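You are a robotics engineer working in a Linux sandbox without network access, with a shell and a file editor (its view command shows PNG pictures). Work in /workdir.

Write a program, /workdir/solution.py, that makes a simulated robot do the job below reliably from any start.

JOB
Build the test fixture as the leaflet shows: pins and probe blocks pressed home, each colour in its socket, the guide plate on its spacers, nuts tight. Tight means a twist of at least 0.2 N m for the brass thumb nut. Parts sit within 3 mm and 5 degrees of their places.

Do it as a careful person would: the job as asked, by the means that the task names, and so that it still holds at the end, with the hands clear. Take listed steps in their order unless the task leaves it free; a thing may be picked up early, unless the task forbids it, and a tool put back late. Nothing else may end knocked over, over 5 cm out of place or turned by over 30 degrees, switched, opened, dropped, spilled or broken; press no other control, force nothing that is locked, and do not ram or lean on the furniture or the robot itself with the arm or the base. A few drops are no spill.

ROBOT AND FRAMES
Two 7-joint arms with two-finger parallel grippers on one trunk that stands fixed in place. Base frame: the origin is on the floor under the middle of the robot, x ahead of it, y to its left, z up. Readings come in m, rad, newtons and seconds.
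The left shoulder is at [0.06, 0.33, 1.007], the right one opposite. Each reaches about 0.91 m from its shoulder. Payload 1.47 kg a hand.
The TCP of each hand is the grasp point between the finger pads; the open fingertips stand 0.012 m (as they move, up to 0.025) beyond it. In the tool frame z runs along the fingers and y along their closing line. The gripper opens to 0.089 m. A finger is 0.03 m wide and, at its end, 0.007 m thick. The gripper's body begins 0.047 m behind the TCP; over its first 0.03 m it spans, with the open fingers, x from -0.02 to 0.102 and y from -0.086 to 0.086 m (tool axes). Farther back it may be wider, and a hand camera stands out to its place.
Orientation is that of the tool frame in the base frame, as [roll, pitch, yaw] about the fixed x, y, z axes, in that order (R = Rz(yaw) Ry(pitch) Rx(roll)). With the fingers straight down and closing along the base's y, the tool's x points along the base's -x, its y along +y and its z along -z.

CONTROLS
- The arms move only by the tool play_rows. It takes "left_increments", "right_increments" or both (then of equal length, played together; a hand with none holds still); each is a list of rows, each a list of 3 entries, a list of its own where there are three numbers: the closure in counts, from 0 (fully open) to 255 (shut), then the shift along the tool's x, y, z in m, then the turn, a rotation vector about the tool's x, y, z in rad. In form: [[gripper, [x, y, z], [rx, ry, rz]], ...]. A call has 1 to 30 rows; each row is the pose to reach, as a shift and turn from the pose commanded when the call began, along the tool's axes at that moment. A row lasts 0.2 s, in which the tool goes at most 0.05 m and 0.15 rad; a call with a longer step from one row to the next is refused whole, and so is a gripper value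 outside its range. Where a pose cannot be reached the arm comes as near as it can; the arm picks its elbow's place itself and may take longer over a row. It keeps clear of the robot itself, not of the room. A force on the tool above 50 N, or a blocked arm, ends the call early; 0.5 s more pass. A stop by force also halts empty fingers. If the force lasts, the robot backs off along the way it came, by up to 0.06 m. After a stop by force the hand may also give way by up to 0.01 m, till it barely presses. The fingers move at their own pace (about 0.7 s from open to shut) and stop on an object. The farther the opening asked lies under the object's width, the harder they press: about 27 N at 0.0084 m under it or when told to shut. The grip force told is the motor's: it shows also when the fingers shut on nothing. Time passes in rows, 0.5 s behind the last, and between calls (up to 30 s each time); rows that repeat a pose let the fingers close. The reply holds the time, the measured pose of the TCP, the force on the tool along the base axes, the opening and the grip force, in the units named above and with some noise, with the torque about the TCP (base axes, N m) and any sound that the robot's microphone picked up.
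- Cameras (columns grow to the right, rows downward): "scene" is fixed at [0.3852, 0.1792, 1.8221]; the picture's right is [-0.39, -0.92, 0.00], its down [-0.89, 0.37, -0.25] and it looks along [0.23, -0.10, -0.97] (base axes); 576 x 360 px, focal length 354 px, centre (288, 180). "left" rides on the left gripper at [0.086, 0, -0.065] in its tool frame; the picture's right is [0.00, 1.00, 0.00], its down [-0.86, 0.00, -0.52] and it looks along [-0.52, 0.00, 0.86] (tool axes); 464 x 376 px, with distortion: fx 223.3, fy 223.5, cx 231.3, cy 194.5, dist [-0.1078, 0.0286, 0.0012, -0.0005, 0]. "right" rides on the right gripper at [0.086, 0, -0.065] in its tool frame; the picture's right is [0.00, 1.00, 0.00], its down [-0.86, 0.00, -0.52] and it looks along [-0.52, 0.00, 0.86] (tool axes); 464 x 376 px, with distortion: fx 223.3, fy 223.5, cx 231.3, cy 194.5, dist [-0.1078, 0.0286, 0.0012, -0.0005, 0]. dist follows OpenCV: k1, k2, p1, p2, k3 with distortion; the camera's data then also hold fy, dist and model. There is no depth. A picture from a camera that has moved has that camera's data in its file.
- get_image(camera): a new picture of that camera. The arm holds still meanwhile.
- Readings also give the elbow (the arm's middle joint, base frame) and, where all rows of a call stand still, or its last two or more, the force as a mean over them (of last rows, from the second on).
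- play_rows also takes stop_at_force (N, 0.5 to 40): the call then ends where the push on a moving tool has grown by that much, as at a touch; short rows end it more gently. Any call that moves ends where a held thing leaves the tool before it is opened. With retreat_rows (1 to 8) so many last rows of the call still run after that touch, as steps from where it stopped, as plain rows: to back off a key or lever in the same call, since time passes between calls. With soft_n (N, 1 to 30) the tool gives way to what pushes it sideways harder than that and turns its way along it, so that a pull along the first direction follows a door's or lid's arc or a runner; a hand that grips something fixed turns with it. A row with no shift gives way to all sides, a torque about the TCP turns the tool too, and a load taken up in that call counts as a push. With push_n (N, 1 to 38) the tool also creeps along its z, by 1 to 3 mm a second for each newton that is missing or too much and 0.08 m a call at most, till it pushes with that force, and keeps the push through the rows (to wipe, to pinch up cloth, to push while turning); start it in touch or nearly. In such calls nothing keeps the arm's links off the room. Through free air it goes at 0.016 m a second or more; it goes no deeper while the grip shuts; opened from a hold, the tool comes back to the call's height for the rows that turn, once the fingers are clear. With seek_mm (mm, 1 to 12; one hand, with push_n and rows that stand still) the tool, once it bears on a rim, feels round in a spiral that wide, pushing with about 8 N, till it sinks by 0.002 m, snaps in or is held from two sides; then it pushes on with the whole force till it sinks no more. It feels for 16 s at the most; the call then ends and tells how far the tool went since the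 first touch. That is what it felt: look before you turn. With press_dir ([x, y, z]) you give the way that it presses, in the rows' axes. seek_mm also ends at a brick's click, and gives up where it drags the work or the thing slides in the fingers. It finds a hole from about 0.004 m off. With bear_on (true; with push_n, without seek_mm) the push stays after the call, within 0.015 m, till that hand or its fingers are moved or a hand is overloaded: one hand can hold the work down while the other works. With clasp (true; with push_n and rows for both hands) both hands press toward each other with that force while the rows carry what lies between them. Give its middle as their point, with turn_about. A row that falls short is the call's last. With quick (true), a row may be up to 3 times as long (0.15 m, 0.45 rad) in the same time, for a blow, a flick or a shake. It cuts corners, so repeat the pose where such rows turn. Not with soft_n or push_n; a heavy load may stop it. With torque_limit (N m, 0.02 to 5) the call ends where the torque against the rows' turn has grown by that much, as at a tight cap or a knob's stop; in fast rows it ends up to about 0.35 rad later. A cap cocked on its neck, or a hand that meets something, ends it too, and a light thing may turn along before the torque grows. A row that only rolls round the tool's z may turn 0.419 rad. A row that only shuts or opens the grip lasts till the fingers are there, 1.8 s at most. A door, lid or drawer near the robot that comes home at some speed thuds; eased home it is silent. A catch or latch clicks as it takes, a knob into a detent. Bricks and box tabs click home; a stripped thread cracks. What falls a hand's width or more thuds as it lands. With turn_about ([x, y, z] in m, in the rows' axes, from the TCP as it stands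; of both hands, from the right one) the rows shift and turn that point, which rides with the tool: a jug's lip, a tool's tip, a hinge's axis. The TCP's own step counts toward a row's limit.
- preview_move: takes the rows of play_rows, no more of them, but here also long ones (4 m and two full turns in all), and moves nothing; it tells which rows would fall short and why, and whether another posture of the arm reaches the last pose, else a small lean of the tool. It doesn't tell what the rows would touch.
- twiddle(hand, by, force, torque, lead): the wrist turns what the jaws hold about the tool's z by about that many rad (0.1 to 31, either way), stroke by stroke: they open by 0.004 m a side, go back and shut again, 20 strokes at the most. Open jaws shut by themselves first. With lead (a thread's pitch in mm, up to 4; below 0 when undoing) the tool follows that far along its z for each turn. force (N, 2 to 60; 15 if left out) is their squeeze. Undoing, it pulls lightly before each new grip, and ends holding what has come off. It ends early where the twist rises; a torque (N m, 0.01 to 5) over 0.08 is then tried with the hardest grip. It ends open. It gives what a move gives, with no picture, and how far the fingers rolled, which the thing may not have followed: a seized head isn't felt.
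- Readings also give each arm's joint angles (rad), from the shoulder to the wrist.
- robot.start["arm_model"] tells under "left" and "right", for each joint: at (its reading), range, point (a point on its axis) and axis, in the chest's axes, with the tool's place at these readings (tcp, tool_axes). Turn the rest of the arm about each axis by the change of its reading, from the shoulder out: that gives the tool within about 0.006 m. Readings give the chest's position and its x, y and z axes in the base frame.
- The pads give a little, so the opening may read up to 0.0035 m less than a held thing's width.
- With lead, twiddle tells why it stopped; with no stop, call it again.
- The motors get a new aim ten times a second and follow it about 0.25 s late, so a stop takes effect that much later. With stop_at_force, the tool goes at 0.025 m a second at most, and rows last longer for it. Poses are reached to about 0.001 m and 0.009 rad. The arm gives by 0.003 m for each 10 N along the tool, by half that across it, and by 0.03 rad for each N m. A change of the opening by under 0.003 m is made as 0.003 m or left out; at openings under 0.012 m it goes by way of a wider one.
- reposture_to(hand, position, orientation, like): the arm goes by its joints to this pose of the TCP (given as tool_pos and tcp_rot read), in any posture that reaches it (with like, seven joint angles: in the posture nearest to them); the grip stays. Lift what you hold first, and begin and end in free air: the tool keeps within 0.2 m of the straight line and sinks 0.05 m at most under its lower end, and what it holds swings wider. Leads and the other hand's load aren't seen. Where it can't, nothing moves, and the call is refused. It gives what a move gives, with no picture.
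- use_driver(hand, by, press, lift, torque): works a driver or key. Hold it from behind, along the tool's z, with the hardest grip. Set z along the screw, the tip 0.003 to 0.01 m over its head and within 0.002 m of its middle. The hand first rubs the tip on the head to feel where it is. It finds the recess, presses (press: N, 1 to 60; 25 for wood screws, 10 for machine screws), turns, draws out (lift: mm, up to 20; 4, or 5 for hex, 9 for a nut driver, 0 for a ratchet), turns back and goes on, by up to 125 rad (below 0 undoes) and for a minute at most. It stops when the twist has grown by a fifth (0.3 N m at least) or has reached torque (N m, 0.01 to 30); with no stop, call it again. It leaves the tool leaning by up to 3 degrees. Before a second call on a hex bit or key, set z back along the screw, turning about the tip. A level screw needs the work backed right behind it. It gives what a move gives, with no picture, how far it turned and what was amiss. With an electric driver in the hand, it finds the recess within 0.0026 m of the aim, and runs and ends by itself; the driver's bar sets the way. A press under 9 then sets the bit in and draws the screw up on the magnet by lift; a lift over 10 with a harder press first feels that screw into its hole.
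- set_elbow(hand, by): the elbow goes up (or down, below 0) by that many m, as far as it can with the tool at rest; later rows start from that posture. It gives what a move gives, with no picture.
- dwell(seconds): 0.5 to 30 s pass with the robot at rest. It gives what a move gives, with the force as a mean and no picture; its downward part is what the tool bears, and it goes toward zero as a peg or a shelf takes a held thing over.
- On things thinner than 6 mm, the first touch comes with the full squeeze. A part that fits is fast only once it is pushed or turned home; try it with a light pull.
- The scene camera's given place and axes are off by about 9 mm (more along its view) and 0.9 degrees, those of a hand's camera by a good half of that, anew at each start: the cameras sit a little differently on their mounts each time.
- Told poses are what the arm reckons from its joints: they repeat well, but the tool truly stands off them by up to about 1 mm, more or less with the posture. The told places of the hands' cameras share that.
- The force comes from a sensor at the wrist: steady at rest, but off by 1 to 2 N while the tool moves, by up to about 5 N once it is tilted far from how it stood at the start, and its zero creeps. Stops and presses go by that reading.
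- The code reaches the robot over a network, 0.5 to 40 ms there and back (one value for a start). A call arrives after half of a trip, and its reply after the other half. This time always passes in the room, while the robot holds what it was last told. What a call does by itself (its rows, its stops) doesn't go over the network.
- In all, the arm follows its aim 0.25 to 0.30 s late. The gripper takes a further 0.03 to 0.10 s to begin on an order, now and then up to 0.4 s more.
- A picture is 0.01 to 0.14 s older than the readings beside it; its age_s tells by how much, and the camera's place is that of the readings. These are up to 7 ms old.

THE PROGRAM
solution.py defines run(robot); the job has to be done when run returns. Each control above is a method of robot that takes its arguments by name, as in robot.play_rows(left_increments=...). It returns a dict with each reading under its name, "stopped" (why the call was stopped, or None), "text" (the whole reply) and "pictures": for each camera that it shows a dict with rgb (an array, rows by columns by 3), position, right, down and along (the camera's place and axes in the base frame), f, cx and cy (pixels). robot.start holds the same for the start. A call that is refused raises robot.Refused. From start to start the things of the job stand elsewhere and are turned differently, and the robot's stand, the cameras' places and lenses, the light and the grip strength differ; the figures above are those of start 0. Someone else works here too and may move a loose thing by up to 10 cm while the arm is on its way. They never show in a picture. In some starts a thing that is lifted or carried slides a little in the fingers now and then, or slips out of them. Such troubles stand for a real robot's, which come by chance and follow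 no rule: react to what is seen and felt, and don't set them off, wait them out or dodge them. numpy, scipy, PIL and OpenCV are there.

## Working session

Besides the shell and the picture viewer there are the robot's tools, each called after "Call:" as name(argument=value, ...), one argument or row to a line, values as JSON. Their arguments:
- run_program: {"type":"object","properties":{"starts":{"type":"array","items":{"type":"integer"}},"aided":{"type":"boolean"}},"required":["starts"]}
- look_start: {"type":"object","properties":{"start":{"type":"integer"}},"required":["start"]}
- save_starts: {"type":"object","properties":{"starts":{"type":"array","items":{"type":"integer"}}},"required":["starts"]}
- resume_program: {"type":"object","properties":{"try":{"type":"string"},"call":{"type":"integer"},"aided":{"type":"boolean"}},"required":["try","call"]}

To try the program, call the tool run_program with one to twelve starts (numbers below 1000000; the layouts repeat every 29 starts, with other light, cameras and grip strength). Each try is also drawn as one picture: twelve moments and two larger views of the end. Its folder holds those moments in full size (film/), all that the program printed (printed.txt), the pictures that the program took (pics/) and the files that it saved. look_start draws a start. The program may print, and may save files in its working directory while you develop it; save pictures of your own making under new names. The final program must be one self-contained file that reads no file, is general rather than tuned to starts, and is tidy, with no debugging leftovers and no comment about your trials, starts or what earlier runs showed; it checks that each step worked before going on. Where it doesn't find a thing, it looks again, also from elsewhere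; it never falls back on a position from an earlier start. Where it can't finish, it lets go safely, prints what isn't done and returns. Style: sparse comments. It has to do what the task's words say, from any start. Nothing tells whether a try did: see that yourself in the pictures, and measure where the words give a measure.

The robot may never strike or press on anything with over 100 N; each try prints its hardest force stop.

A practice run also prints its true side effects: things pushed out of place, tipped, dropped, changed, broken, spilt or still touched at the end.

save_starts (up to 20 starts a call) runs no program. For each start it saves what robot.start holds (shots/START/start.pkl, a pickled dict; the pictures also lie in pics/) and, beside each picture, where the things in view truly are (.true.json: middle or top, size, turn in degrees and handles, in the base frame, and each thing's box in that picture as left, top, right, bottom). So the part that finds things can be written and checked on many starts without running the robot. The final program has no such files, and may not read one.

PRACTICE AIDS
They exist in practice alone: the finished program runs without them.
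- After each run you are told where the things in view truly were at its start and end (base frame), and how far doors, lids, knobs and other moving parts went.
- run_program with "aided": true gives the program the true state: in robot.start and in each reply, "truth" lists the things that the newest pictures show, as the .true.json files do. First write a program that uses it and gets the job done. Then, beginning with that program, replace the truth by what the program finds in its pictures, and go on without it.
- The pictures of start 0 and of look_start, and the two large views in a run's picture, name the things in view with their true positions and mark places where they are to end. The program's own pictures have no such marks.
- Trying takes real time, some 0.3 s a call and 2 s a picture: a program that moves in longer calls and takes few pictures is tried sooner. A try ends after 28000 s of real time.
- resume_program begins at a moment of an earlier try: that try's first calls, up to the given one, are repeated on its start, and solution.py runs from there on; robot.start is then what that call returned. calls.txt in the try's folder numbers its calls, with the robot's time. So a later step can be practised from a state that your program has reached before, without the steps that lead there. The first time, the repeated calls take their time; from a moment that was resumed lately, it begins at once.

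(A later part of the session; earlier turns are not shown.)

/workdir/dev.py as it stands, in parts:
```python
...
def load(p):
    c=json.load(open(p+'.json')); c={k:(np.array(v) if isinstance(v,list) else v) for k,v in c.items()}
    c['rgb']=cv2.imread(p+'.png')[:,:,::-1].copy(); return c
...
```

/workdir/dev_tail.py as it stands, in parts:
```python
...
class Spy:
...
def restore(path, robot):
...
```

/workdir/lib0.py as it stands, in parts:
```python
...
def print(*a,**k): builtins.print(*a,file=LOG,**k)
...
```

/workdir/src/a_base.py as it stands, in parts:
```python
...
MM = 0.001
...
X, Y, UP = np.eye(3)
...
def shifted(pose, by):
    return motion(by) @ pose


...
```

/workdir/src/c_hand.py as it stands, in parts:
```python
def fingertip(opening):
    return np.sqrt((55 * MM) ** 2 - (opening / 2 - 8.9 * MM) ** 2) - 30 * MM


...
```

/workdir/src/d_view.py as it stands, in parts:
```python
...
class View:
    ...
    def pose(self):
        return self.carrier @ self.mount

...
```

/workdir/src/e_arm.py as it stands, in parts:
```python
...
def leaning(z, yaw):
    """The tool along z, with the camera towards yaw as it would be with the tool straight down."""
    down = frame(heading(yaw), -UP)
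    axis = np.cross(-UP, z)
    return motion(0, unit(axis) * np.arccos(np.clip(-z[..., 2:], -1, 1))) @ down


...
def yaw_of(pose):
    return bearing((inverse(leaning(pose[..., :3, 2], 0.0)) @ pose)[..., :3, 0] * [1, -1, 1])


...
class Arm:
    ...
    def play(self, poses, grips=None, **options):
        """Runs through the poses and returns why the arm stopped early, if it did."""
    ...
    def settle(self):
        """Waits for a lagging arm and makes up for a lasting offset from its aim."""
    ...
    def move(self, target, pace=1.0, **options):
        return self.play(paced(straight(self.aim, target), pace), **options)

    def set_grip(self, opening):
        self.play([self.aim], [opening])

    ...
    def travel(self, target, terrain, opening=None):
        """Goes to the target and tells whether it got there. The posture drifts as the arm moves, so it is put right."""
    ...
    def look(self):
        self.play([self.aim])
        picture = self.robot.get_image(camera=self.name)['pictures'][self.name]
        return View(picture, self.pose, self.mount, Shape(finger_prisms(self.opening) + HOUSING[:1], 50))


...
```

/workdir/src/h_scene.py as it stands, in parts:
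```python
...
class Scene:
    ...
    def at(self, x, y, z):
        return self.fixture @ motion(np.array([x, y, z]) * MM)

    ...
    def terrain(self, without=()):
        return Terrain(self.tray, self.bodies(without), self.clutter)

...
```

```bash
cd /workdir && cat src/j_work.py dev_tail.py dev_full.py build.py
```

```text
HOVER = 45 * MM
LEAD = 1.25 * MM
NUT_OPENING, NUT_HOME, NUT_TORQUE = 34 * MM, 46, 0.32


def approach(scene, plan):
    """Brings the open hand down around the part, and tells whether it got there."""
    arm, part = plan.arm, plan.part
    back = way_back(part.pose @ plan.hold)
    scene.use(arm)
    if not arm.travel(shifted(part.pose @ plan.hold, HOVER * back), scene.terrain(), plan.opening):
        return False
    seen = scene.confirm(part, arm.look())
    if seen is None or apart(seen.place, part.place) > 4 * MM:
        return False
    part.pose = shifted(part.pose, (seen.place - part.place) * [1, 1, 0])
    tool = part.pose @ plan.hold
    arm.move(shifted(tool, 32 * MM * back))
    if arm.move(tool, stop_at_force=5):
        arm.move(shifted(arm.pose, 0.7 * MM * back))
    log('   approach off', ((arm.pose - tool)[:3, 3] * 1e3).round(1))
    return (arm.pose - tool)[:3, 3] @ back < 2.5 * MM


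def withdraw(arm, way=HOVER):
    return arm.move(shifted(arm.aim, way * way_back(arm.aim)))


def holding(plan):
    return abs(plan.arm.opening - plan.width) < 3.5 * MM


def take(scene, plan):
    """Grips the part and lifts it, or shoves it into the open; tells whether the hand now holds it."""
    arm, part = plan.arm, plan.part
    if approach(scene, plan):
        if plan.shove is not None:
            arm.move(shifted(arm.aim, plan.shove), stop_at_force=6)
            part.pose = shifted(part.pose, 0.85 * plan.shove)
        else:
            arm.set_grip(plan.width - 9 * MM)
            if holding(plan):
                slip = (inverse(part.pose @ plan.hold) @ arm.pose)[:3, 3] * [1, 0, 1]
                plan.hold = plan.hold @ motion(slip)
                arm.load = carry(inverse(plan.hold), part.form.hull)
                scene.loose.remove(part)
                withdraw(arm, 25 * MM)
                return True
            arm.set_grip(plan.opening)
    withdraw(arm)
    return False


def hold_seen(plan, view):
    """The hold as the hand's camera shows it."""
    form, inside = plan.form, copy(view)
    inside.carrier, grip = np.eye(4), inverse(plan.hold)
    spread = np.array([2, 0.5, 2.5, 0, 0, 0]) * MM + np.array([0, 0, 0, 1.5, 4, 1.5]) * DEG
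    seen = fit(form.shape, grip, [inside], (8, 5, 3, 2, 1), spread)
    share = agreement(form.shape, seen, [inside])[0]
    keep('hand', view, Part(plan.part.name, view.carrier @ grip), [])
    log('   in hand', ((seen - grip)[:3, 3] * 1e3).round(1), (twist(seen @ inverse(grip)) / DEG).round(1), round(share, 2))
    return inverse(seen) if share > form.enough else plan.hold


def lower(plan, pose):
    """Lets the held part down into its berth at this pose, and tells whether it got there."""
    arm, berth, tool = plan.arm, plan.berth, pose @ plan.hold

    def above():
        return arm.pose[2, 3] - tool[2, 3]

    def press(seek):
        options = {'seek_mm': 3} if seek else {}
        arm.play([arm.aim] * (3 if seek else 8), push_n=berth.force, press_dir=(-arm.pose[2, :3]).tolist(), **options)
        log('   pressed', seek, round(above() * 1e3, 1))
    arm.move(shifted(tool, (berth.sink + 5 * MM) * UP))
    arm.settle()
    arm.move(shifted(tool, (0 if berth.force and not berth.home else -4 * MM) * UP), stop_at_force=4)
    log('   lowered', round(above() * 1e3, 1))
    if berth.force > 10 and above() < berth.sink - 2.5 * MM:
        press(False)
    if berth.force and above() > 2 * MM and holding(plan):
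        press(True)
    return above() < 3 * MM and holding(plan)


def let_go(scene, plan, pose):
    arm, part = plan.arm, plan.part
    arm.set_grip(plan.width + 8 * MM)
    arm.load = arm.load[:0]
    part.pose = pose
    scene.loose.append(part)
    withdraw(arm)
    seen = scene.confirm(part, arm.look())
    part.fresh = seen is not None and (plan.berth.home or not plan.berth.force)
    if seen:
        part.pose = shifted(pose, (seen.place - part.place) * [1, 1, 0])


def deliver(scene, plan):
    """Carries the held part to its berth, or to another if need be; tells whether it went into its seat."""
    arm, part, failures = plan.arm, plan.part, []
    for _ in range(7):
        arrived = arm.travel(shifted(plan.target @ plan.hold, (plan.berth.sink + 12 * MM) * UP), plan.terrain)
        if not holding(plan):
            break
        view, before = arm.look(), scene.fixture
        hold, plan.hold = plan.hold, hold_seen(plan, view)
        arm.load = carry(inverse(plan.hold), part.form.hull)
        seen = scene.follow_fixture(arm, view, [(part.shape, arm.pose @ inverse(plan.hold))])
        if arrived and scene.fixture is before and distance(arm.aim, view.carrier) < 0.5 > distance(hold, plan.hold):
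            pose = seen @ inverse(before) @ plan.target
            if lower(plan, pose):
                let_go(scene, plan, pose)
                return plan.berth.home
            if not holding(plan):
                break
            failures.append(plan.target)
            arm.move(shifted(arm.aim, (plan.berth.sink + 12 * MM) * UP))
        revised = Plan(scene, part, plan.seat)
        revised.consider({arm: np.zeros(1)}, plan.hold[None], plan.width, [plan.opening], failures)
        plan = revised if revised.arm else plan
        log('   revised', round(revised.cost, 1), plan.target[:3, 3])
    put_back(scene, plan)
    return False


def put_back(scene, plan):
    """Returns the held part to where it lay, or looks for it where it has fallen."""
    arm = plan.arm
    if holding(plan):
        plan.berth = Berth(plan.part.pose[None])
        arm.travel(shifted(plan.part.pose @ plan.hold, 20 * MM * UP), scene.terrain())
    if holding(plan):
        lower(plan, plan.part.pose)
        let_go(scene, plan, arm.pose @ inverse(plan.hold))
    else:
        arm.load, arm.aim = arm.load[:0], arm.pose
        withdraw(arm)
        scene.search_around((arm.pose @ inverse(plan.hold))[:3, 3])


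def seated(scene, part, seat):
    off = inverse(scene.at(*seat, SEATS[part.form][0])) @ part.pose
    log('   seated?', (off[:3, 3] * 1e3).round(1), round(angle(off[:3, 2], UP) / DEG, 1))
    return np.linalg.norm(off[:3, 3]) < 3.5 * MM and abs(off[2, 2]) > np.cos(6 * DEG)


def fit_part(scene, name, seat):
    """Brings a part of this name into the seat, move by move, and returns it."""
    failures, pressed = 0, False
    for _ in range(16):
        part = scene.find(name, scene.at(*seat, 0)[:3, 3])
        if pressed and seated(scene, part, seat):
            scene.loose.remove(part)
            scene.fitted.append(part)
            return part
        for other in scene.loose:
            other.fresh = False
        plan = Plan(scene, part, seat, failures)
        chosen = plan.choose()
        log('>> plan', name, ((part.place - scene.fixture[:3, 3]) * 1e3).round(), describe(plan))
        taken = chosen and take(scene, plan)
        pressed = taken and deliver(scene, plan)
        failures += not taken
    raise Unfinished(f'a {name} could not be brought into place')


def stance(scene, nut):
    """The arm and hold that run the nut down soonest, the turns between which they work, and the turn of a row."""
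    turns, terrain, width, options = np.arange(0, 720, 5), scene.terrain([nut]), 2 * NUT.half[1], []
    for pitch in (0, 6, -6, 12, -12, 18, -18, 24, -24):
        hold = hold_at(width, pitch, 0, 5 - 15 * abs(np.sin(pitch * DEG)))
        tools = motion(np.r_[nut.place[:2], scene.fixture[2, 3] + NUT_HOME * MM]) @ about(UP, -turns) @ hold
        free = np.tile(crowding(terrain, tools[:72], NUT_OPENING) < HOPELESS, 2)
        for arm in scene.arms:
            ends = np.flatnonzero(np.r_[True, ~free | (arm.strain(tools) > 0.8), True])
            longest = np.diff(ends).argmax()
            first, last = ends[longest] * 5 * DEG, min(ends[longest + 1] - 2, ends[longest] + 62) * 5 * DEG
            step = 0.14 if pitch else 0.4
            if last > first + 0.3:
                options.append((4 / (last - first) + 0.4 / step + 0.2 * arm.parked + 0.03 * abs(pitch), arm, hold, first, last, step))
    if not options:
        raise Unfinished('a nut is out of reach')
    return min(options, key=lambda option: option[0])[1:]


def tighten(scene, nut, stud):
    """Turns the nut in strokes till it resists, then to its torque; tells whether it is tight."""
    arm, hold, first, last, step = stance(scene, nut)
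    log('>> stance', arm.name, np.round([angle(hold[:3, 2], -UP) / DEG, first, last], 2))
    centre, turn, total = nut.place.copy(), first, 0.0

    def tool(turn, start=None):
        return motion(centre - (0 if start is None else LEAD * (turn - start) / (2 * np.pi)) * UP, -turn * UP) @ hold

    def between(start, end):
        return np.linspace(start, end, int(abs(end - start) / step) + 2)[1:]
    scene.use(arm)
    arm.travel(shifted(tool(first), HOVER * UP), scene.terrain(), NUT_OPENING)
    centre[:2] = (scene.follow_fixture(arm, arm.look(), []) @ motion(np.r_[stud, 0] * MM))[:2, 3]
    arm.travel(shifted(tool(first), 25 * MM * UP), scene.terrain())
    tight = False
    if not arm.move(tool(first), stop_at_force=6) or arm.pose[2, 3] < tool(first)[2, 3] + 3 * MM:
        while total < 22 * np.pi and not tight:
            rows = [arm.aim, *paced(straight(arm.aim, tool(turn))), *map(tool, between(turn, first)), tool(first), tool(first)]
            arm.play(rows, [NUT_OPENING] * (len(rows) - 1) + [0])
            if abs(arm.opening - 2 * NUT.half[1]) > 4 * MM:
                break
            resisted = arm.play([tool(each, first) for each in between(first, last)], torque_limit=0.13)
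            middle = (first + last) / 2
            turn = middle - twist(arm.pose @ inverse(tool(middle)))[2]
            total += max(turn - first, 0.5)
            centre[2] = max(centre[2] - LEAD * (turn - first) / (2 * np.pi), scene.fixture[2, 3] + NUT_HOME * MM)
            if resisted or total > 15 * np.pi:
                tight = 'rose to the torque' in (arm.twiddle(by=0.6, lead=LEAD / MM, torque=NUT_TORQUE) or '')
        arm.set_grip(NUT_OPENING)
    withdraw(arm)
    nut.pose = motion(centre)
    log('   turns', round(total / 6.283, 2), tight)
    return tight


def steps_of(colours):
    blocks = [(colour + ' block', socket) for colour in COLOURS for socket, shown in zip(SOCKETS, colours) if shown == colour]
    return ([('pin', bush) for bush in BUSHES] + blocks + [('spacer', stud) for stud in STUDS]
            + [('plate', (0, 0))] + [('nut', stud) for stud in STUDS])


def assemble(scene, steps):
    while steps:
        name, seat = steps[0]
        snapshot(scene, len(scene.fitted))
        part = fit_part(scene, name, seat)
        if name == 'nut' and not any(tighten(scene, part, seat) for _ in range(3)):
            raise Unfinished('a nut does not get tight')
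        steps.pop(0)
import pickle as _pickle, time as _time, traceback as _tb, zlib as _zlib
np.set_printoptions(precision=4, suppress=True, linewidth=200, legacy='1.25')
_LOG = open('log.txt', 'a'); _KEPT = open('kept.pkl', 'ab'); _SPY = [None]
def log(*a):
    print(*a, file=_LOG); _LOG.flush()
class Spy:
    def __init__(s, robot, n=0):
        s._r = robot; s.start = robot.start; s.Refused = robot.Refused; s.n = n; s.truth = robot.start.get('truth'); s.t0 = _time.time(); s.t = 0; _SPY[0] = s
    def __getattr__(s, name):
        f = getattr(s._r, name)
        def call(**kw):
            try: r = f(**kw)
            except s.Refused as e:
                log('  REFUSED', name, e); raise
            s.n += 1; s.t = r.get('t', s.t)
            if r.get('truth'): s.truth = r['truth']
            hand = kw.get('hand') or kw.get('camera') or ('left' if 'left_increments' in kw else 'right')
            short = ' '.join(str(len(v)) if 'increments' in k else f'{k}={np.round(v, 2) if not isinstance(v, str) else v}' for k, v in kw.items() if k not in ('hand', 'camera'))
            if name == 'get_image': log(f'  #{s.n} pic {hand}'); return r
            log(f"  #{s.n} t={s.t:.0f} {hand[0]} {name[:4]} {short} p={r.get(hand + '_tool_pos')} op={r.get(hand + '_opening')} F={r.get(hand + '_contact_force')} q={np.round(r.get(hand + '_joint angles', 0), 1).tolist()}", (r.get('stopped') or '')[:170], r.get('heard') or '')
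            return r
        return call
def pack(view, truth=None):
    return dict(rgb=view.rgb.astype(np.uint8), carrier=view.carrier, focal=view.focal, centre=view.centre, dist=view.dist, mount=view.mount,
                fingers=view.fingers and view.fingers.prisms, truth=truth)
def _named(bodies):
    names = {FIXTURE: 'FIXTURE', TRAY: 'TRAY', LEAFLET: 'LEAFLET', PLATE.shape: 'PLATE.shape', PIN.shape: 'PIN.shape', BLOCK.shape: 'BLOCK.shape', NUT.shape: 'NUT.shape', SPACER.shape: 'SPACER.shape'}
    return [(names[s], p) for s, p in bodies]
def keep(tag, view, part, bodies):
    s = _SPY[0]; near = [t for t in s.truth or [] if np.linalg.norm(t['centre'] - part.place) < .025 and part.name.split()[0] in t['name']]
    _pickle.dump(dict(tag=tag, n=s.n, view=pack(view, s.truth), name=part.name, pose=part.pose, bodies=_named(bodies)), _KEPT); _KEPT.flush()
    if near:
        mid = carry(part.pose, np.array([[0, 0, (part.form.head - part.form.foot) / 2]]))[0]
        log('      truth', tag, ((near[0]['centre'] - mid) * 1e3).round(1), 'tilt', near[0]['tilt'], 'vs', round(float(np.degrees(np.arccos(part.pose[2, 2].clip(-1, 1))))))
def snapshot(scene, tag):
    s = _SPY[0]; parts = lambda ps: [(p.name, p.pose, p.share, p.sure, p.fresh) for p in ps]
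    state = dict(n=s.n, fixture=scene.fixture, tray=scene.tray, leaflet=scene.leaflet, colours=scene.colours, clutter=scene.clutter, clear=scene.clear, loose=parts(scene.loose), fitted=parts(scene.fitted),
                 arms=[{k: v for k, v in vars(a).items() if k not in ('robot', 'reply')} for a in scene.arms])
    open(f'snap_{tag}.pkl', 'wb').write(_zlib.compress(_pickle.dumps(state), 1)); log(f'== {tag} call {s.n} t={s.t:.0f} real={_time.time() - s.t0:.0f}')
def restore(path, robot):
    d = _pickle.loads(_zlib.decompress(open(path, 'rb').read())); scene = Scene.__new__(Scene); scene.robot = robot; scene.arms = []
    for a in d.pop('arms'):
        arm = Arm.__new__(Arm); vars(arm).update(a); arm.robot = robot; scene.arms.append(arm)
    for k in ('loose', 'fitted'):
        ps = []
        for name, pose, share, sure, fresh in d[k]:
            p = Part(name, pose, share); p.sure, p.fresh = sure, fresh; ps.append(p)
        d[k] = ps
    n = d.pop('n'); vars(scene).update(d)
    if hasattr(robot, 'n'): robot.n = n
    return scene
def describe(P, full=True):
    if P.arm is None: return 'NONE'
    hd = P.hold; g = inverse(hd)[:3, 3]; al = np.degrees(np.arccos(-hd[2, 2].clip(-1, 1))) * np.sign(hd[2, 0] + 1e-9); w = P.width or P.opening - .006
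    kind = 'SHOVE' if P.shove is not None else 'G' if P.berth.home else 'R' if P.berth.lean < 1 else 'S'
    return f"{P.arm.name[0]}{kind}{P.cost:.1f}" + 'END' * bool(abs(hd[2, 1]) > .9) + (f"[a{al:.0f} x{g[0]*1e3:.0f} d{(fingertip(w)-g[2])*1e3:.0f}{'t' if P.opening < w + .008 else ''}]" if full else '')
def run(robot):
    import json
    cfg = json.load(open('/workdir/cfg.json')); spy = Spy(robot); steps = None
    try:
        if cfg.get('snap'):
            scene = restore('/workdir/' + cfg['snap'], spy)
        else:
            scene = Scene(spy); scene.survey()
        steps = steps_of(scene.colours)[len(scene.fitted):][:cfg.get('steps', 99)]
        assemble(scene, steps)
        snapshot(scene, 'end')
        for arm in scene.arms: scene.park(arm)
    except Exception as e:
        log(_tb.format_exc()); print('FAILED', repr(e)[:200])
    print('left', steps and len(steps), 't', round(spy.t), 'real', round(_time.time() - spy.t0))
import glob,sys,re
parts=[open(f).read().strip('\n') for f in sorted(glob.glob('/workdir/src/*.py'))]
text='\n\n\n'.join(parts)+'\n'
if len(sys.argv)==1: text=re.sub(r'(?m)^ *(log|keep|snapshot)\(.*\n','',text)
for extra in sys.argv[1:]: text+='\n\n'+open('/workdir/'+extra).read()
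open('/workdir/solution.py','w').write(text)
compile(text,'solution.py','exec'); print(len(text.splitlines()),'lines')
```

```bash
cd /workdir && ls runs/ | tail -5; ls runs/026_start10; sed -n '/== 0/,$p' runs/026_start10/log.txt | grep -v "spot \|pic \|set_" | sed 's/ q=\[[^]]*\]//' | cut -c1-200 | awk '/push_n|stop_at_force|^ *[a-z>=]/' | head -150
```

```text
024_start13
024_start25
025_start0
025_start2
026_start10
calls.txt
film
film.png
kept.pkl
log.txt
pics
printed.txt
snap_0.pkl
snap_1.pkl
snap_2.pkl
snap_3.pkl
snap_end.pkl
solution.py
== 0 call 86 t=123 real=203
   seen [('pin', [-137.0, -90.0, -39.0], 0.34)]
>> plan pin [-137.  -90.  -39.] rS4.8[a80 x-8 d3]
      truth confirm [ 0.6  0.4 -0. ] tilt 90 vs 90
   confirm pin [ 0.5 -1.3  0.4] [0.2 1.4 4.2] 0.32
  #100 t=175 r play 2 stop_at_force=5 p=[0.4699, -0.113, 0.7854] op=0.0257 F=[-0.2, -0.3, -0.5]  
   approach off [-0.  -0.3 -0. ]
      truth hand [-0.2  0.5  0.7] tilt 0 vs 0
   in hand [ 0.8  0.  -0.4] [-0.1  1.8 -0.5] 0.61
   fixture [-0.3  0.4  0.3] [ 0.   -0.    0.07] 0.67 2696
  #107 t=185 r play 2 stop_at_force=4 p=[0.5802, -0.1083, 0.8414] op=0.0139 F=[-1.4, 1.1, -1.3] stopped in row 2 (right hand): the force on the tool changed by as much as was asked; the commanded pose
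   lowered 4.9
  #108 t=202 r play 3 push_n=6 press_dir=[-0.98  0.01  0.21] seek_mm=3 p=[0.5801, -0.1068, 0.8362] op=0.0139 F=[0.9, -0.4, 2.3]  
   pressed True -0.3
      truth confirm [-0.2  2.1  1.6] tilt 5 vs 0
   confirm pin [-0.2  1.4  0.3] [-1.8 -1.1 -0. ] 0.35
   seen [('pin', [-20.0, -69.0, 23.0], 0.33)]
>> plan pin [-20. -69.  23.] rG0.4[a0 x-0 d5]
      truth confirm [0.2 0.8 1. ] tilt 5 vs 8
   confirm pin [0.6 0.2 0.5] [-1.3  2.3 -0.4] 0.39
  #126 t=231 r play 2 stop_at_force=5 p=[0.5739, -0.0864, 0.8447] op=0.0264 F=[0.3, -0.1, 0.0]  
   approach off [ 0.2 -0.2 -0.3]
      truth hand [-0.7  0.2  1.1] tilt 4 vs 0
   in hand [-1.7  0.1  1.4] [-0.5 -3.2 -0. ] 0.56
   fixture [0.2 0.2 0.2] [ 0. -0. -0.] 0.78 3889
  #134 t=239 r play 2 stop_at_force=4 p=[0.6149, 0.0499, 0.8474] op=0.0139 F=[0.3, -0.2, 0.1] stopped in row 2 (right hand): the force on the tool changed by as much as was asked; the commanded pose n
   lowered 6.4
  #135 t=241 r play 8 push_n=20 press_dir=[-0.06  0.01  1.  ] p=[0.6177, 0.0492, 0.8389] op=0.0139 F=[-6.2, -6.3, 17.8]  
   pressed False -2.1
      truth confirm [ 1.4 -0.7  6.3] tilt 6 vs 0
   confirm pin [-1.5  0.2  0.4] [1.4 2.  0. ] 0.44
   seated? [-1.3  0.4  0.2] 0.0
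== 1 call 139 t=245 real=394
   seen [('pin', [-79.0, -145.0, -39.0], 0.36)]
>> plan pin [ -79. -145.  -39.] rR13.4END[a90 x0 d2]
      truth confirm [0.7 0.6 0.3] tilt 90 vs 90
   confirm pin [0.1 0.2 0.3] [ 0.2  0.9 -3.6] 0.31
  #155 t=266 r play 2 stop_at_force=5 p=[0.5216, -0.1662, 0.7848] op=0.0564 F=[-0.1, 0.4, -0.1]  
   approach off [-0.1 -0.6 -0.4]
      truth hand [-0.1  0.8  0.5] tilt 91 vs 90
   in hand [ 0.6  0.6 -1.2] [-0.8 -0.1  1.2] 0.5
   fixture [-0.5  0.1  0.2] [ 0.   -0.   -0.06] 0.64 492
  #162 t=274 r play 2 stop_at_force=4 p=[0.4708, 0.1488, 0.7858] op=0.0461 F=[0.0, 0.1, 0.5] stopped in row 2 (right hand): the force on the tool changed by as much as was asked; the commanded pose no
   lowered 1.2
      truth confirm [0.2 1.8 0.7] tilt 90 vs 90
   confirm pin [-0.3  1.   0.5] [ 0.5 -1.1 -1.5] 0.24
>> plan pin [-130.  166.  -39.] rS4.9[a90 x-8 d4]
      truth confirm [0.5 0.8 0.7] tilt 90 vs 90
   confirm pin [ 0.1 -0.4  0.4] [-0.6  1.2 -1.8] 0.41
  #171 t=286 r play 2 stop_at_force=5 p=[0.4712, 0.1489, 0.7841] op=0.0259 F=[-0.3, 0.3, -0.4]  
   approach off [-0.5 -0.5 -0.8]
      truth hand [-0.  -0.1  0.6] tilt 0 vs 0
   in hand [-0.4 -0.1 -0.1] [ 0.   2.3 -0.1] 0.52
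   fixture [-0.2  0.6  0.3] [ 0.   -0.    0.02] 0.62 2342
  #181 t=298 r play 2 stop_at_force=4 p=[0.58, -0.1089, 0.8361] op=0.0137 F=[-1.7, 1.4, -0.9] stopped in row 2 (right hand): the force on the tool changed by as much as was asked; the commanded pose n
   lowered 2.4
  #182 t=315 r play 3 push_n=6 press_dir=[-1.   -0.    0.04] seek_mm=3 p=[0.5796, -0.1069, 0.8318] op=0.0139 F=[-8.2, -6.2, 7.5]  
   pressed True -1.9
      truth confirm [-0.2  1.9  0.7] tilt 4 vs 0
   confirm pin [-0.1  1.4  0.2] [-0.6  0.2 -0. ] 0.4
   seen [('pin', [-20.0, -69.0, 23.0], 0.24)]
>> plan pin [-20. -69.  23.] rG0.4[a0 x-0 d5]
      truth confirm [ 0.1  0.7 -0.2] tilt 4 vs 7
   confirm pin [ 1.1 -0.2  0.2] [ 1.3  1.  -0. ] 0.41
  #203 t=345 r play 2 stop_at_force=5 p=[0.5748, -0.0862, 0.8456] op=0.0264 F=[0.3, 0.8, 0.2]  
   approach off [0.4 0.5 0.4]
      truth hand [-1.9  0.2 -0. ] tilt 3 vs 0
   in hand [-1.9  0.1  1.4] [ 0.7 -3.   0. ] 0.59
   fixture [0.2 0.1 0. ] [-0.   -0.    0.13] 0.78 3780
  #210 t=351 r play 2 stop_at_force=4 p=[0.576, -0.0894, 0.8492] op=0.0139 F=[-0.4, 0.3, 0.5] stopped in row 2 (right hand): the force on the tool changed by as much as was asked; the commanded pose n
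   lowered 7.8
  #211 t=357 r play 3 push_n=20 press_dir=[-0.05 -0.01  1.  ] seek_mm=3 p=[0.5766, -0.0897, 0.8385] op=0.0139 F=[0.5, 0.0, 0.0] stopped in row 3 (right hand): it sank and bears again, or is held from 
   pressed True -2.9
      truth confirm [1.3 0.4 5.4] tilt 4 vs 0
   confirm pin [-1.7  0.3  0.2] [0.5 2.6 0. ] 0.37
   seated? [-1.3  0.3  0. ] 0.0
== 2 call 215 t=360 real=631
   seen [('blue block', [137.0, -111.0, -36.0], 0.4)]
>> plan blue block [ 137. -111.  -36.] rS6.4[a90 x-12 d7]
      truth confirm [-0.1 -0.3 -0.2] tilt 90 vs 90
   confirm blue block [ 0.3 -0.1 -0.5] [ 1.2 -0.5  0.3] 0.42
  #227 t=376 r play 2 stop_at_force=5 p=[0.7246, -0.1408, 0.7843] op=0.0295 F=[-0.1, -0.1, -0.1]  
   approach off [ 0.1 -0.  -0.6]
      truth hand [-0.7  0.5  0.1] tilt 0 vs 0
   in hand [-0.2  0.2  1. ] [0.1 2.4 0.7] 0.28
   fixture [0.1 0.8 0.5] [ 0.   -0.    0.07] 0.63 2407
  #236 t=390 r play 2 stop_at_force=4 p=[0.6176, -0.126, 0.8321] op=0.018 F=[-2.0, 1.9, -0.2] stopped in row 2 (right hand): the force on the tool changed by as much as was asked; the commanded pose n
   lowered -0.6
      truth confirm [ 0.3 -0.3  0.4] tilt 0 vs 0
   confirm blue block [ 0.7 -1.  -0.7] [-1.4 -2.1 -0.9] 0.45
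>> plan blue block [ 19. -90.  17.] rG0.4[a0 x-0 d5]
      truth confirm [-0.4  0.7  0.4] tilt 0 vs 0
   confirm blue block [ 1.1  0.  -0.8] [ 0.8 -2.2  0.7] 0.47
  #246 t=403 r play 2 stop_at_force=5 p=[0.6145, -0.1101, 0.8393] op=0.03 F=[0.1, 0.2, -0.1]  
   approach off [-0.2 -0.2  0.1]
      truth hand [ 0.1 -1.2  0.3] tilt 1 vs 0
   in hand [ 0.9  0.  -0.3] [-0.1  0.6 -0.6] 0.28
   fixture [-0.   0.2  0.2] [ 0.   -0.    0.12] 0.66 3194
  #253 t=410 r play 2 stop_at_force=4 p=[0.6346, 0.0211, 0.8469] op=0.018 F=[0.0, 0.5, 0.4] stopped in row 1 (right hand): the force on the tool changed by as much as was asked; the commanded pose now
   lowered 8.2
  #254 t=416 r play 3 push_n=20 press_dir=[ 0.01 -0.    1.  ] seek_mm=3 p=[0.6347, 0.024, 0.8394] op=0.018 F=[0.5, 0.1, 0.7] stopped in row 3 (right hand): it sank and bears again, or is held from two
   pressed True 0.7
      truth confirm [-0.3  0.2  0.8] tilt 0 vs 0
   confirm blue block [0.  0.2 0. ] [ 0.4  1.9 -0.4] 0.55
   seated? [-0.1  0.6  0.2] 0.0
== 3 call 258 t=418 real=723
   seen [('blue block', [37.0, -347.0, -37.0], 0.42)]
>> plan blue block [  37. -347.  -37.] rS6.0[a90 x-12 d7]
      truth confirm [-0.2 -0.   0.3] tilt 90 vs 90
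   confirm blue block [ 0.2 -0.2 -0.2] [-0.7 -1.3  0.6] 0.52
  #271 t=438 r play 2 stop_at_force=5 p=[0.6387, -0.3761, 0.7844] op=0.0295 F=[-0.1, 0.0, -0.2]  
   approach off [-0.4 -0.1  0. ]
      truth hand [-0.7 -0.4  0.7] tilt 0 vs 0
   in hand [-2.7  0.1  2.3] [ 0.9  1.4 -0. ] 0.39
   fixture [-0.   0.5  0.4] [ 0.  -0.   0.2] 0.61 2366
  #279 t=449 r play 2 stop_at_force=4 p=[0.6182, -0.1296, 0.8317] op=0.018 F=[-2.8, 1.0, 0.6]  
   lowered -3.1
      truth confirm [ 0.3 -3.1  0.5] tilt 0 vs 0
   confirm blue block [ 0.8 -2.9 -0.5] [1.1 0.3 0. ] 0.47
>> plan blue block [ 19. -92.  16.] rG0.4[a0 x-0 d5]
      truth confirm [-0.5 -0.2  0.5] tilt 0 vs 0
   confirm blue block [ 1.2 -0.1 -0.4] [ 1.5 -2.7 -0.2] 0.48
  #289 t=462 r play 2 stop_at_force=5 p=[0.6152, -0.1127, 0.8385] op=0.03 F=[-0.2, 0.0, -0.3]  
   approach off [ 0.2 -0.5 -0.6]
      truth hand [ 0.  -0.2  0.9] tilt 0 vs 0
   in hand [-3.  -0.1  2.8] [ 0.2 -2.   0.4] 0.34
   fixture [-0.   0.3  0.3] [ 0.   -0.    0.08] 0.72 4060
  #296 t=470 r play 2 stop_at_force=4 p=[0.6357, -0.0588, 0.8466] op=0.018 F=[-0.2, 0.2, 0.3] stopped in row 2 (right hand): the force on the tool changed by as much as was asked; the commanded pose n
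   lowered 4.4
  #297 t=472 r play 8 push_n=20 press_dir=[-0.03 -0.    1.  ] p=[0.6364, -0.0584, 0.8464] op=0.018 F=[-8.5, -3.5, 19.5]  
   pressed False 4.2
  #298 t=479 r play 3 push_n=20 press_dir=[-0.04 -0.01  1.  ] seek_mm=3 p=[0.6335, -0.0623, 0.8395] op=0.018 F=[0.4, 1.0, 1.8] stopped in row 3 (right hand): it sank and bears again, or is held from t
   pressed True -2.7
      truth confirm [-0.4 -0.9  1.7] tilt 3 vs 0
   confirm blue block [-0.1 -0.5 -0.1] [ 1.6 -1.  -0.2] 0.52
   seated? [-0.  -0.1  0.3] 0.0
== end call 302 t=482 real=846
```

```bash
cd /workdir && grep "#135\|#211\|#254\|#297\|#298\|#182\|#108" runs/026_start10/log.txt | cut -c1-600; echo; grep -n "push_n" runs/026_start10/calls.txt | cut -c1-400 | head; echo; grep -rh "snap\b" runs/*/log.txt runs/*/printed.txt 2>/dev/null | cut -c1-300 | head -20
```

```text
  #108 t=202 r play 3 push_n=6 press_dir=[-0.98  0.01  0.21] seek_mm=3 p=[0.5801, -0.1068, 0.8362] op=0.0139 F=[0.9, -0.4, 2.3] q=[-0.0, 0.9, 0.0, 1.6, 1.2, 1.6, -2.5]  
  #135 t=241 r play 8 push_n=20 press_dir=[-0.06  0.01  1.  ] p=[0.6177, 0.0492, 0.8389] op=0.0139 F=[-6.2, -6.3, 17.8] q=[0.8, 0.8, -0.3, 1.2, 0.2, 1.0, 0.8]  
  #182 t=315 r play 3 push_n=6 press_dir=[-1.   -0.    0.04] seek_mm=3 p=[0.5796, -0.1069, 0.8318] op=0.0139 F=[-8.2, -6.2, 7.5] q=[-0.2, 1.0, 0.2, 1.5, 1.2, 1.6, -2.5]  
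  #211 t=357 r play 3 push_n=20 press_dir=[-0.05 -0.01  1.  ] seek_mm=3 p=[0.5766, -0.0897, 0.8385] op=0.0139 F=[0.5, 0.0, 0.0] q=[0.7, 0.5, -0.3, 1.8, 0.1, 0.8, 0.7] stopped in row 3 (right hand): it sank and bears again, or is held from two sides; the commanded pose is now the measured one 
  #254 t=416 r play 3 push_n=20 press_dir=[ 0.01 -0.    1.  ] seek_mm=3 p=[0.6347, 0.024, 0.8394] op=0.018 F=[0.5, 0.1, 0.7] q=[0.6, 0.9, -0.0, 1.1, 0.0, 1.1, -1.0] stopped in row 3 (right hand): it sank and bears again, or is held from two sides; the commanded pose is now the measured one snap
  #297 t=472 r play 8 push_n=20 press_dir=[-0.03 -0.    1.  ] p=[0.6364, -0.0584, 0.8464] op=0.018 F=[-8.5, -3.5, 19.5] q=[0.4, 0.7, 0.1, 1.4, -0.0, 1.0, -1.1]  
  #298 t=479 r play 3 push_n=20 press_dir=[-0.04 -0.01  1.  ] seek_mm=3 p=[0.6335, -0.0623, 0.8395] op=0.018 F=[0.4, 1.0, 1.8] q=[0.3, 0.6, 0.1, 1.5, -0.0, 0.9, -1.2] stopped in row 3 (right hand): it sank and bears again, or is held from two sides; the commanded pose is now the measured one snap


play_ t=28.3 r p=[0.5669, -0.1118, 0.8232] F=[-1.9, 1.8, 0.4] op=0.0139 stopped in row 3 (right hand): it sank and bears again, or is held from two side {'the right tool went since the first touch': [-0.0012, 0.0027, -0.0168], 'heard': 'snap'}
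play_ t=67.3 r p=[0.6347, -0.0198, 0.84] F=[1.0, -0.2, 1.0] op=0.018 stopped in row 3 (right hand): it sank and bears again, or is held from two side {'the right tool went since the first touch': [-0.0012, 0.0032, -0.0075], 'heard': 'snap'}
  #254 t=416 r play 3 push_n=20 press_dir=[ 0.01 -0.    1.  ] seek_mm=3 p=[0.6347, 0.024, 0.8394] op=0.018 F=[0.5, 0.1, 0.7] q=[0.6, 0.9, -0.0, 1.1, 0.0, 1.1, -1.0] stopped in row 3 (right hand): it sank and bears again, or is held from two sides; the commanded pose is now the measured one snap
  #298 t=479 r play 3 push_n=20 press_dir=[-0.04 -0.01  1.  ] seek_mm=3 p=[0.6335, -0.0623, 0.8395] op=0.018 F=[0.4, 1.0, 1.8] q=[0.3, 0.6, 0.1, 1.5, -0.0, 0.9, -1.2] stopped in row 3 (right hand): it sank and bears again, or is held from two sides; the commanded pose is now the measured one snap
```

View /workdir/runs/026_start10/film.png

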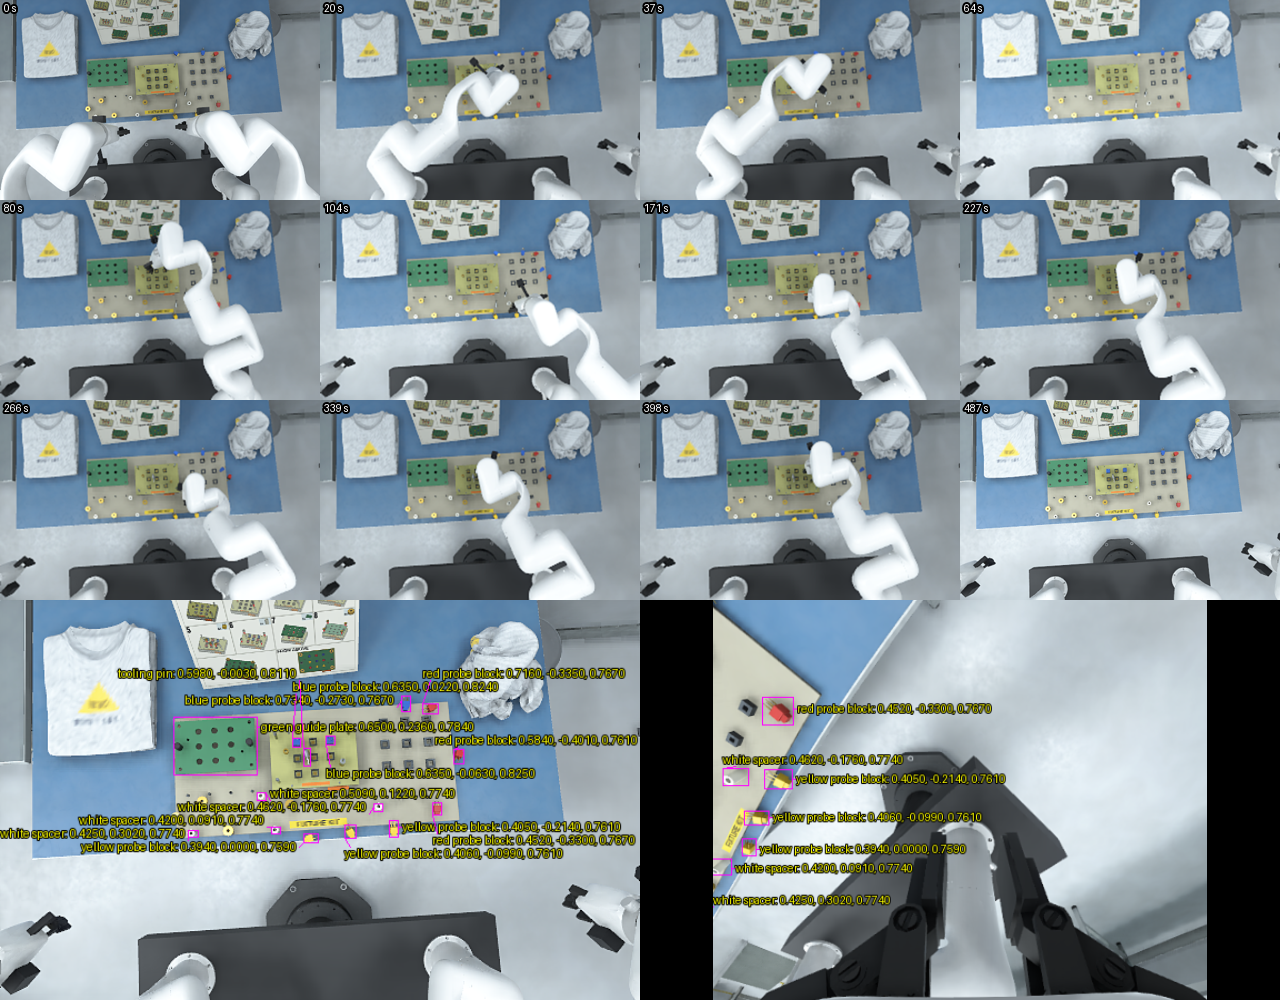

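```bash
cd /workdir && cat > dev_x1.py <<'EOF'
def run(robot):
    import json
    cfg = json.load(open('/workdir/cfg.json')); spy = Spy(robot)
    scene = restore('/workdir/' + cfg['snap'], spy); arm = scene.arms[1]
    pin = scene.fitted[0]
    def truth(tag):
        arm.look()
        t = min((t for t in spy.truth if 'pin' in t['name']), key=lambda t: np.linalg.norm(t['centre'] - pin.place))
        print(tag, 'pin', ((np.array(t['centre']) - scene.at(20, 70, 23)[:3, 3]) * 1e3).round(1), t['tilt'], t.get('yaw'), 'tool', ((arm.pose[:3, 3] - scene.at(20, 70, 0)[:3, 3]) * 1e3).round(1), 'F', arm.force, 'op', arm.opening)
        return t
    t = truth('start'); print(t)
    yaw = yaw_of(arm.pose)
    mode = cfg['mode']
    if mode == 'top':
        tool = shifted(leaning(-UP, yaw), np.r_[t['centre'][:2], 0] + (t['centre'][2] + .0222 + fingertip(0)) * UP)
        arm.travel(shifted(tool, 15 * MM * UP), scene.terrain(), 0.0)
        arm.move(shifted(tool, -5 * MM * UP), stop_at_force=2)
        truth('touch')
        for f in (4, 8, 12, 16, 20, 25, 30):
            arm.play([arm.aim] * 8, push_n=f); print(arm.reply.get('heard'), end=' ')
            truth(f)
    if mode in ('shoulder', 'soft', 'seek'):
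        tool = shifted(leaning(-UP, yaw), np.r_[scene.at(20, 70, 0)[:2, 3], 0] + (t['centre'][2] + .001 + fingertip(.004)) * UP)
        arm.travel(shifted(tool, 35 * MM * UP), scene.terrain(), 0.02)
        arm.move(shifted(tool, 3 * MM * UP)); arm.settle(); arm.set_grip(0)
        truth('gripped')
        arm.move(shifted(tool, -5 * MM * UP), stop_at_force=2)
        truth('touch')
        for f in (8, 16, 24, 30):
            o = dict(soft_n=2) if mode == 'soft' else dict(seek_mm=1) if mode == 'seek' else {}
            arm.play([arm.aim] * 8, push_n=f, **o); print(arm.reply.get('heard'), arm.reply['stopped'], end=' ')
            truth(f)
        arm.move(shifted(arm.aim, 6 * MM * UP), stop_at_force=4); print(arm.reply['stopped']); truth('pulled')
        arm.set_grip(.02)
    arm.move(shifted(arm.aim, 40 * MM * UP)); truth('end')
EOF
echo '{"snap": "runs/026_start10/snap_1.pkl", "mode": "top"}' > cfg.json; python3 build.py dev_tail.py dev_x1.py
```

```text
1721 lines
```

Call:
resume_program(
  try="runs/026_start10",
  call=139,
  aided=true,
)

```text
start 10: the program ran to its end; ended at 273 s after 32 calls; force stops 0; side effects: fx pin0 is still touched; picture: runs/027_start10/film.png
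truly, at the start (base frame, m): green guide plate middle [0.65, 0.236, 0.784], turned -90.0 degrees; white spacer middle [0.509, 0.122, 0.774], turned 78.0 degrees; white spacer middle [0.42, 0.091, 0.774], turned 27.0 degrees; white spacer middle [0.425, 0.302, 0.774], turned -135.0 degrees; white spacer middle [0.462, -0.176, 0.774], turned -148.0 degrees; blue probe block middle [0.734, -0.273, 0.767], turned 172.0 degrees; red probe block middle [0.584, -0.401, 0.761], turned -25.0 degrees; blue probe block middle [0.634, -0.37, 0.767], turned 128.0 degrees; yellow probe block middle [0.405, -0.214, 0.761], turned -178.0 degrees; blue probe block middle [0.73, -0.135, 0.767], turned -3.0 degrees; red probe block middle [0.716, -0.335, 0.767], turned -74.0 degrees; red probe block middle [0.452, -0.33, 0.767], turned 175.0 degrees; yellow probe block middle [0.394, 0.0, 0.759], turned -164.0 degrees; yellow probe block middle [0.405, -0.1, 0.763], turned -154.0 degrees; tooling pin middle [0.465, -0.111, 0.765], turned 81.0 degrees; tooling pin middle [0.523, -0.166, 0.765], turned 74.0 degrees
truly, at the end (base frame, m): green guide plate middle [0.65, 0.236, 0.784], turned -90.0 degrees; white spacer middle [0.509, 0.122, 0.774], turned 78.0 degrees; white spacer middle [0.42, 0.091, 0.774], turned 27.0 degrees; white spacer middle [0.425, 0.302, 0.774], turned -135.0 degrees; white spacer middle [0.462, -0.176, 0.774], turned -148.0 degrees; blue probe block middle [0.734, -0.273, 0.767], turned 172.0 degrees; red probe block middle [0.584, -0.401, 0.761], turned -24.0 degrees; blue probe block middle [0.634, -0.37, 0.767], turned 128.0 degrees; yellow probe block middle [0.405, -0.214, 0.761], turned -178.0 degrees; blue probe block middle [0.73, -0.135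, 0.767], turned -3.0 degrees; red probe block middle [0.716, -0.335, 0.767], turned -74.0 degrees; red probe block middle [0.452, -0.33, 0.767], turned 175.0 degrees; yellow probe block middle [0.394, 0.0, 0.759], turned -164.0 degrees; yellow probe block middle [0.405, -0.1, 0.763], turned -155.0 degrees; tooling pin middle [0.617, 0.05, 0.847], turned -70.0 degrees; tooling pin middle [0.523, -0.166, 0.765], turned 74.0 degrees
start pin [ 1.5 -0.5  6.5] 6 -74.0 tool [ 1.1 -0.4 65.6] F [ 0.   0.  -0.7] op 0.0216
{'name': 'tooling pin', 'centre': [0.617, 0.049, 0.833], 'size': [0.014, 0.014, 0.046], 'yaw': -74.0, 'tilt': 6, 'foot_top_z': [0.809, 0.857]}
touch pin [ 2.5 -0.5  9.5] 7 -75.0 tool [ 2.3 -0.3 74.5] F [-0.1  0.   0.1] op 0.0041
None 4 pin [2.5 0.5 8.5] 7 -75.0 tool [ 2.1  0.2 72.7] F [-0.1  0.   3.5] op 0.0041
None 8 pin [2.5 0.5 7.5] 9 -75.0 tool [ 3.3  0.6 71.9] F [-0.2  0.3  7.6] op 0.0041
None 12 pin [4.5 0.5 7.5] 12 -75.0 tool [ 5.2  0.2 70.9] F [ 0.8 -0.3 11.4] op 0.0041
None 16 pin [ 4.5 -0.5  7.5] 14 -75.0 tool [ 5.7 -0.4 64.9] F [ 1.  -2.1 13.2] op 0.0041
None 20 pin [ 6.5 -1.5  6.5] 19 -77.0 tool [ 8.  -1.8 56.6] F [ 0.9 -4.1 16.5] op 0.0041
None 25 pin [ 6.5 -1.5  6.5] 20 -77.0 tool [ 8.3 -2.  56.2] F [-0.1 -5.3 24.7] op 0.0041
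None 30 pin [ 6.5 -1.5  6.5] 21 -77.0 tool [ 8.3 -1.6 56. ] F [-2.3 -6.9 29.8] op 0.0041
end pin [ 1.5  0.5 20.5] 14 -70.0 tool [ 2.5 -0.1 69.8] F [ 0.4  0.7 -1.2] op 0.0041
```

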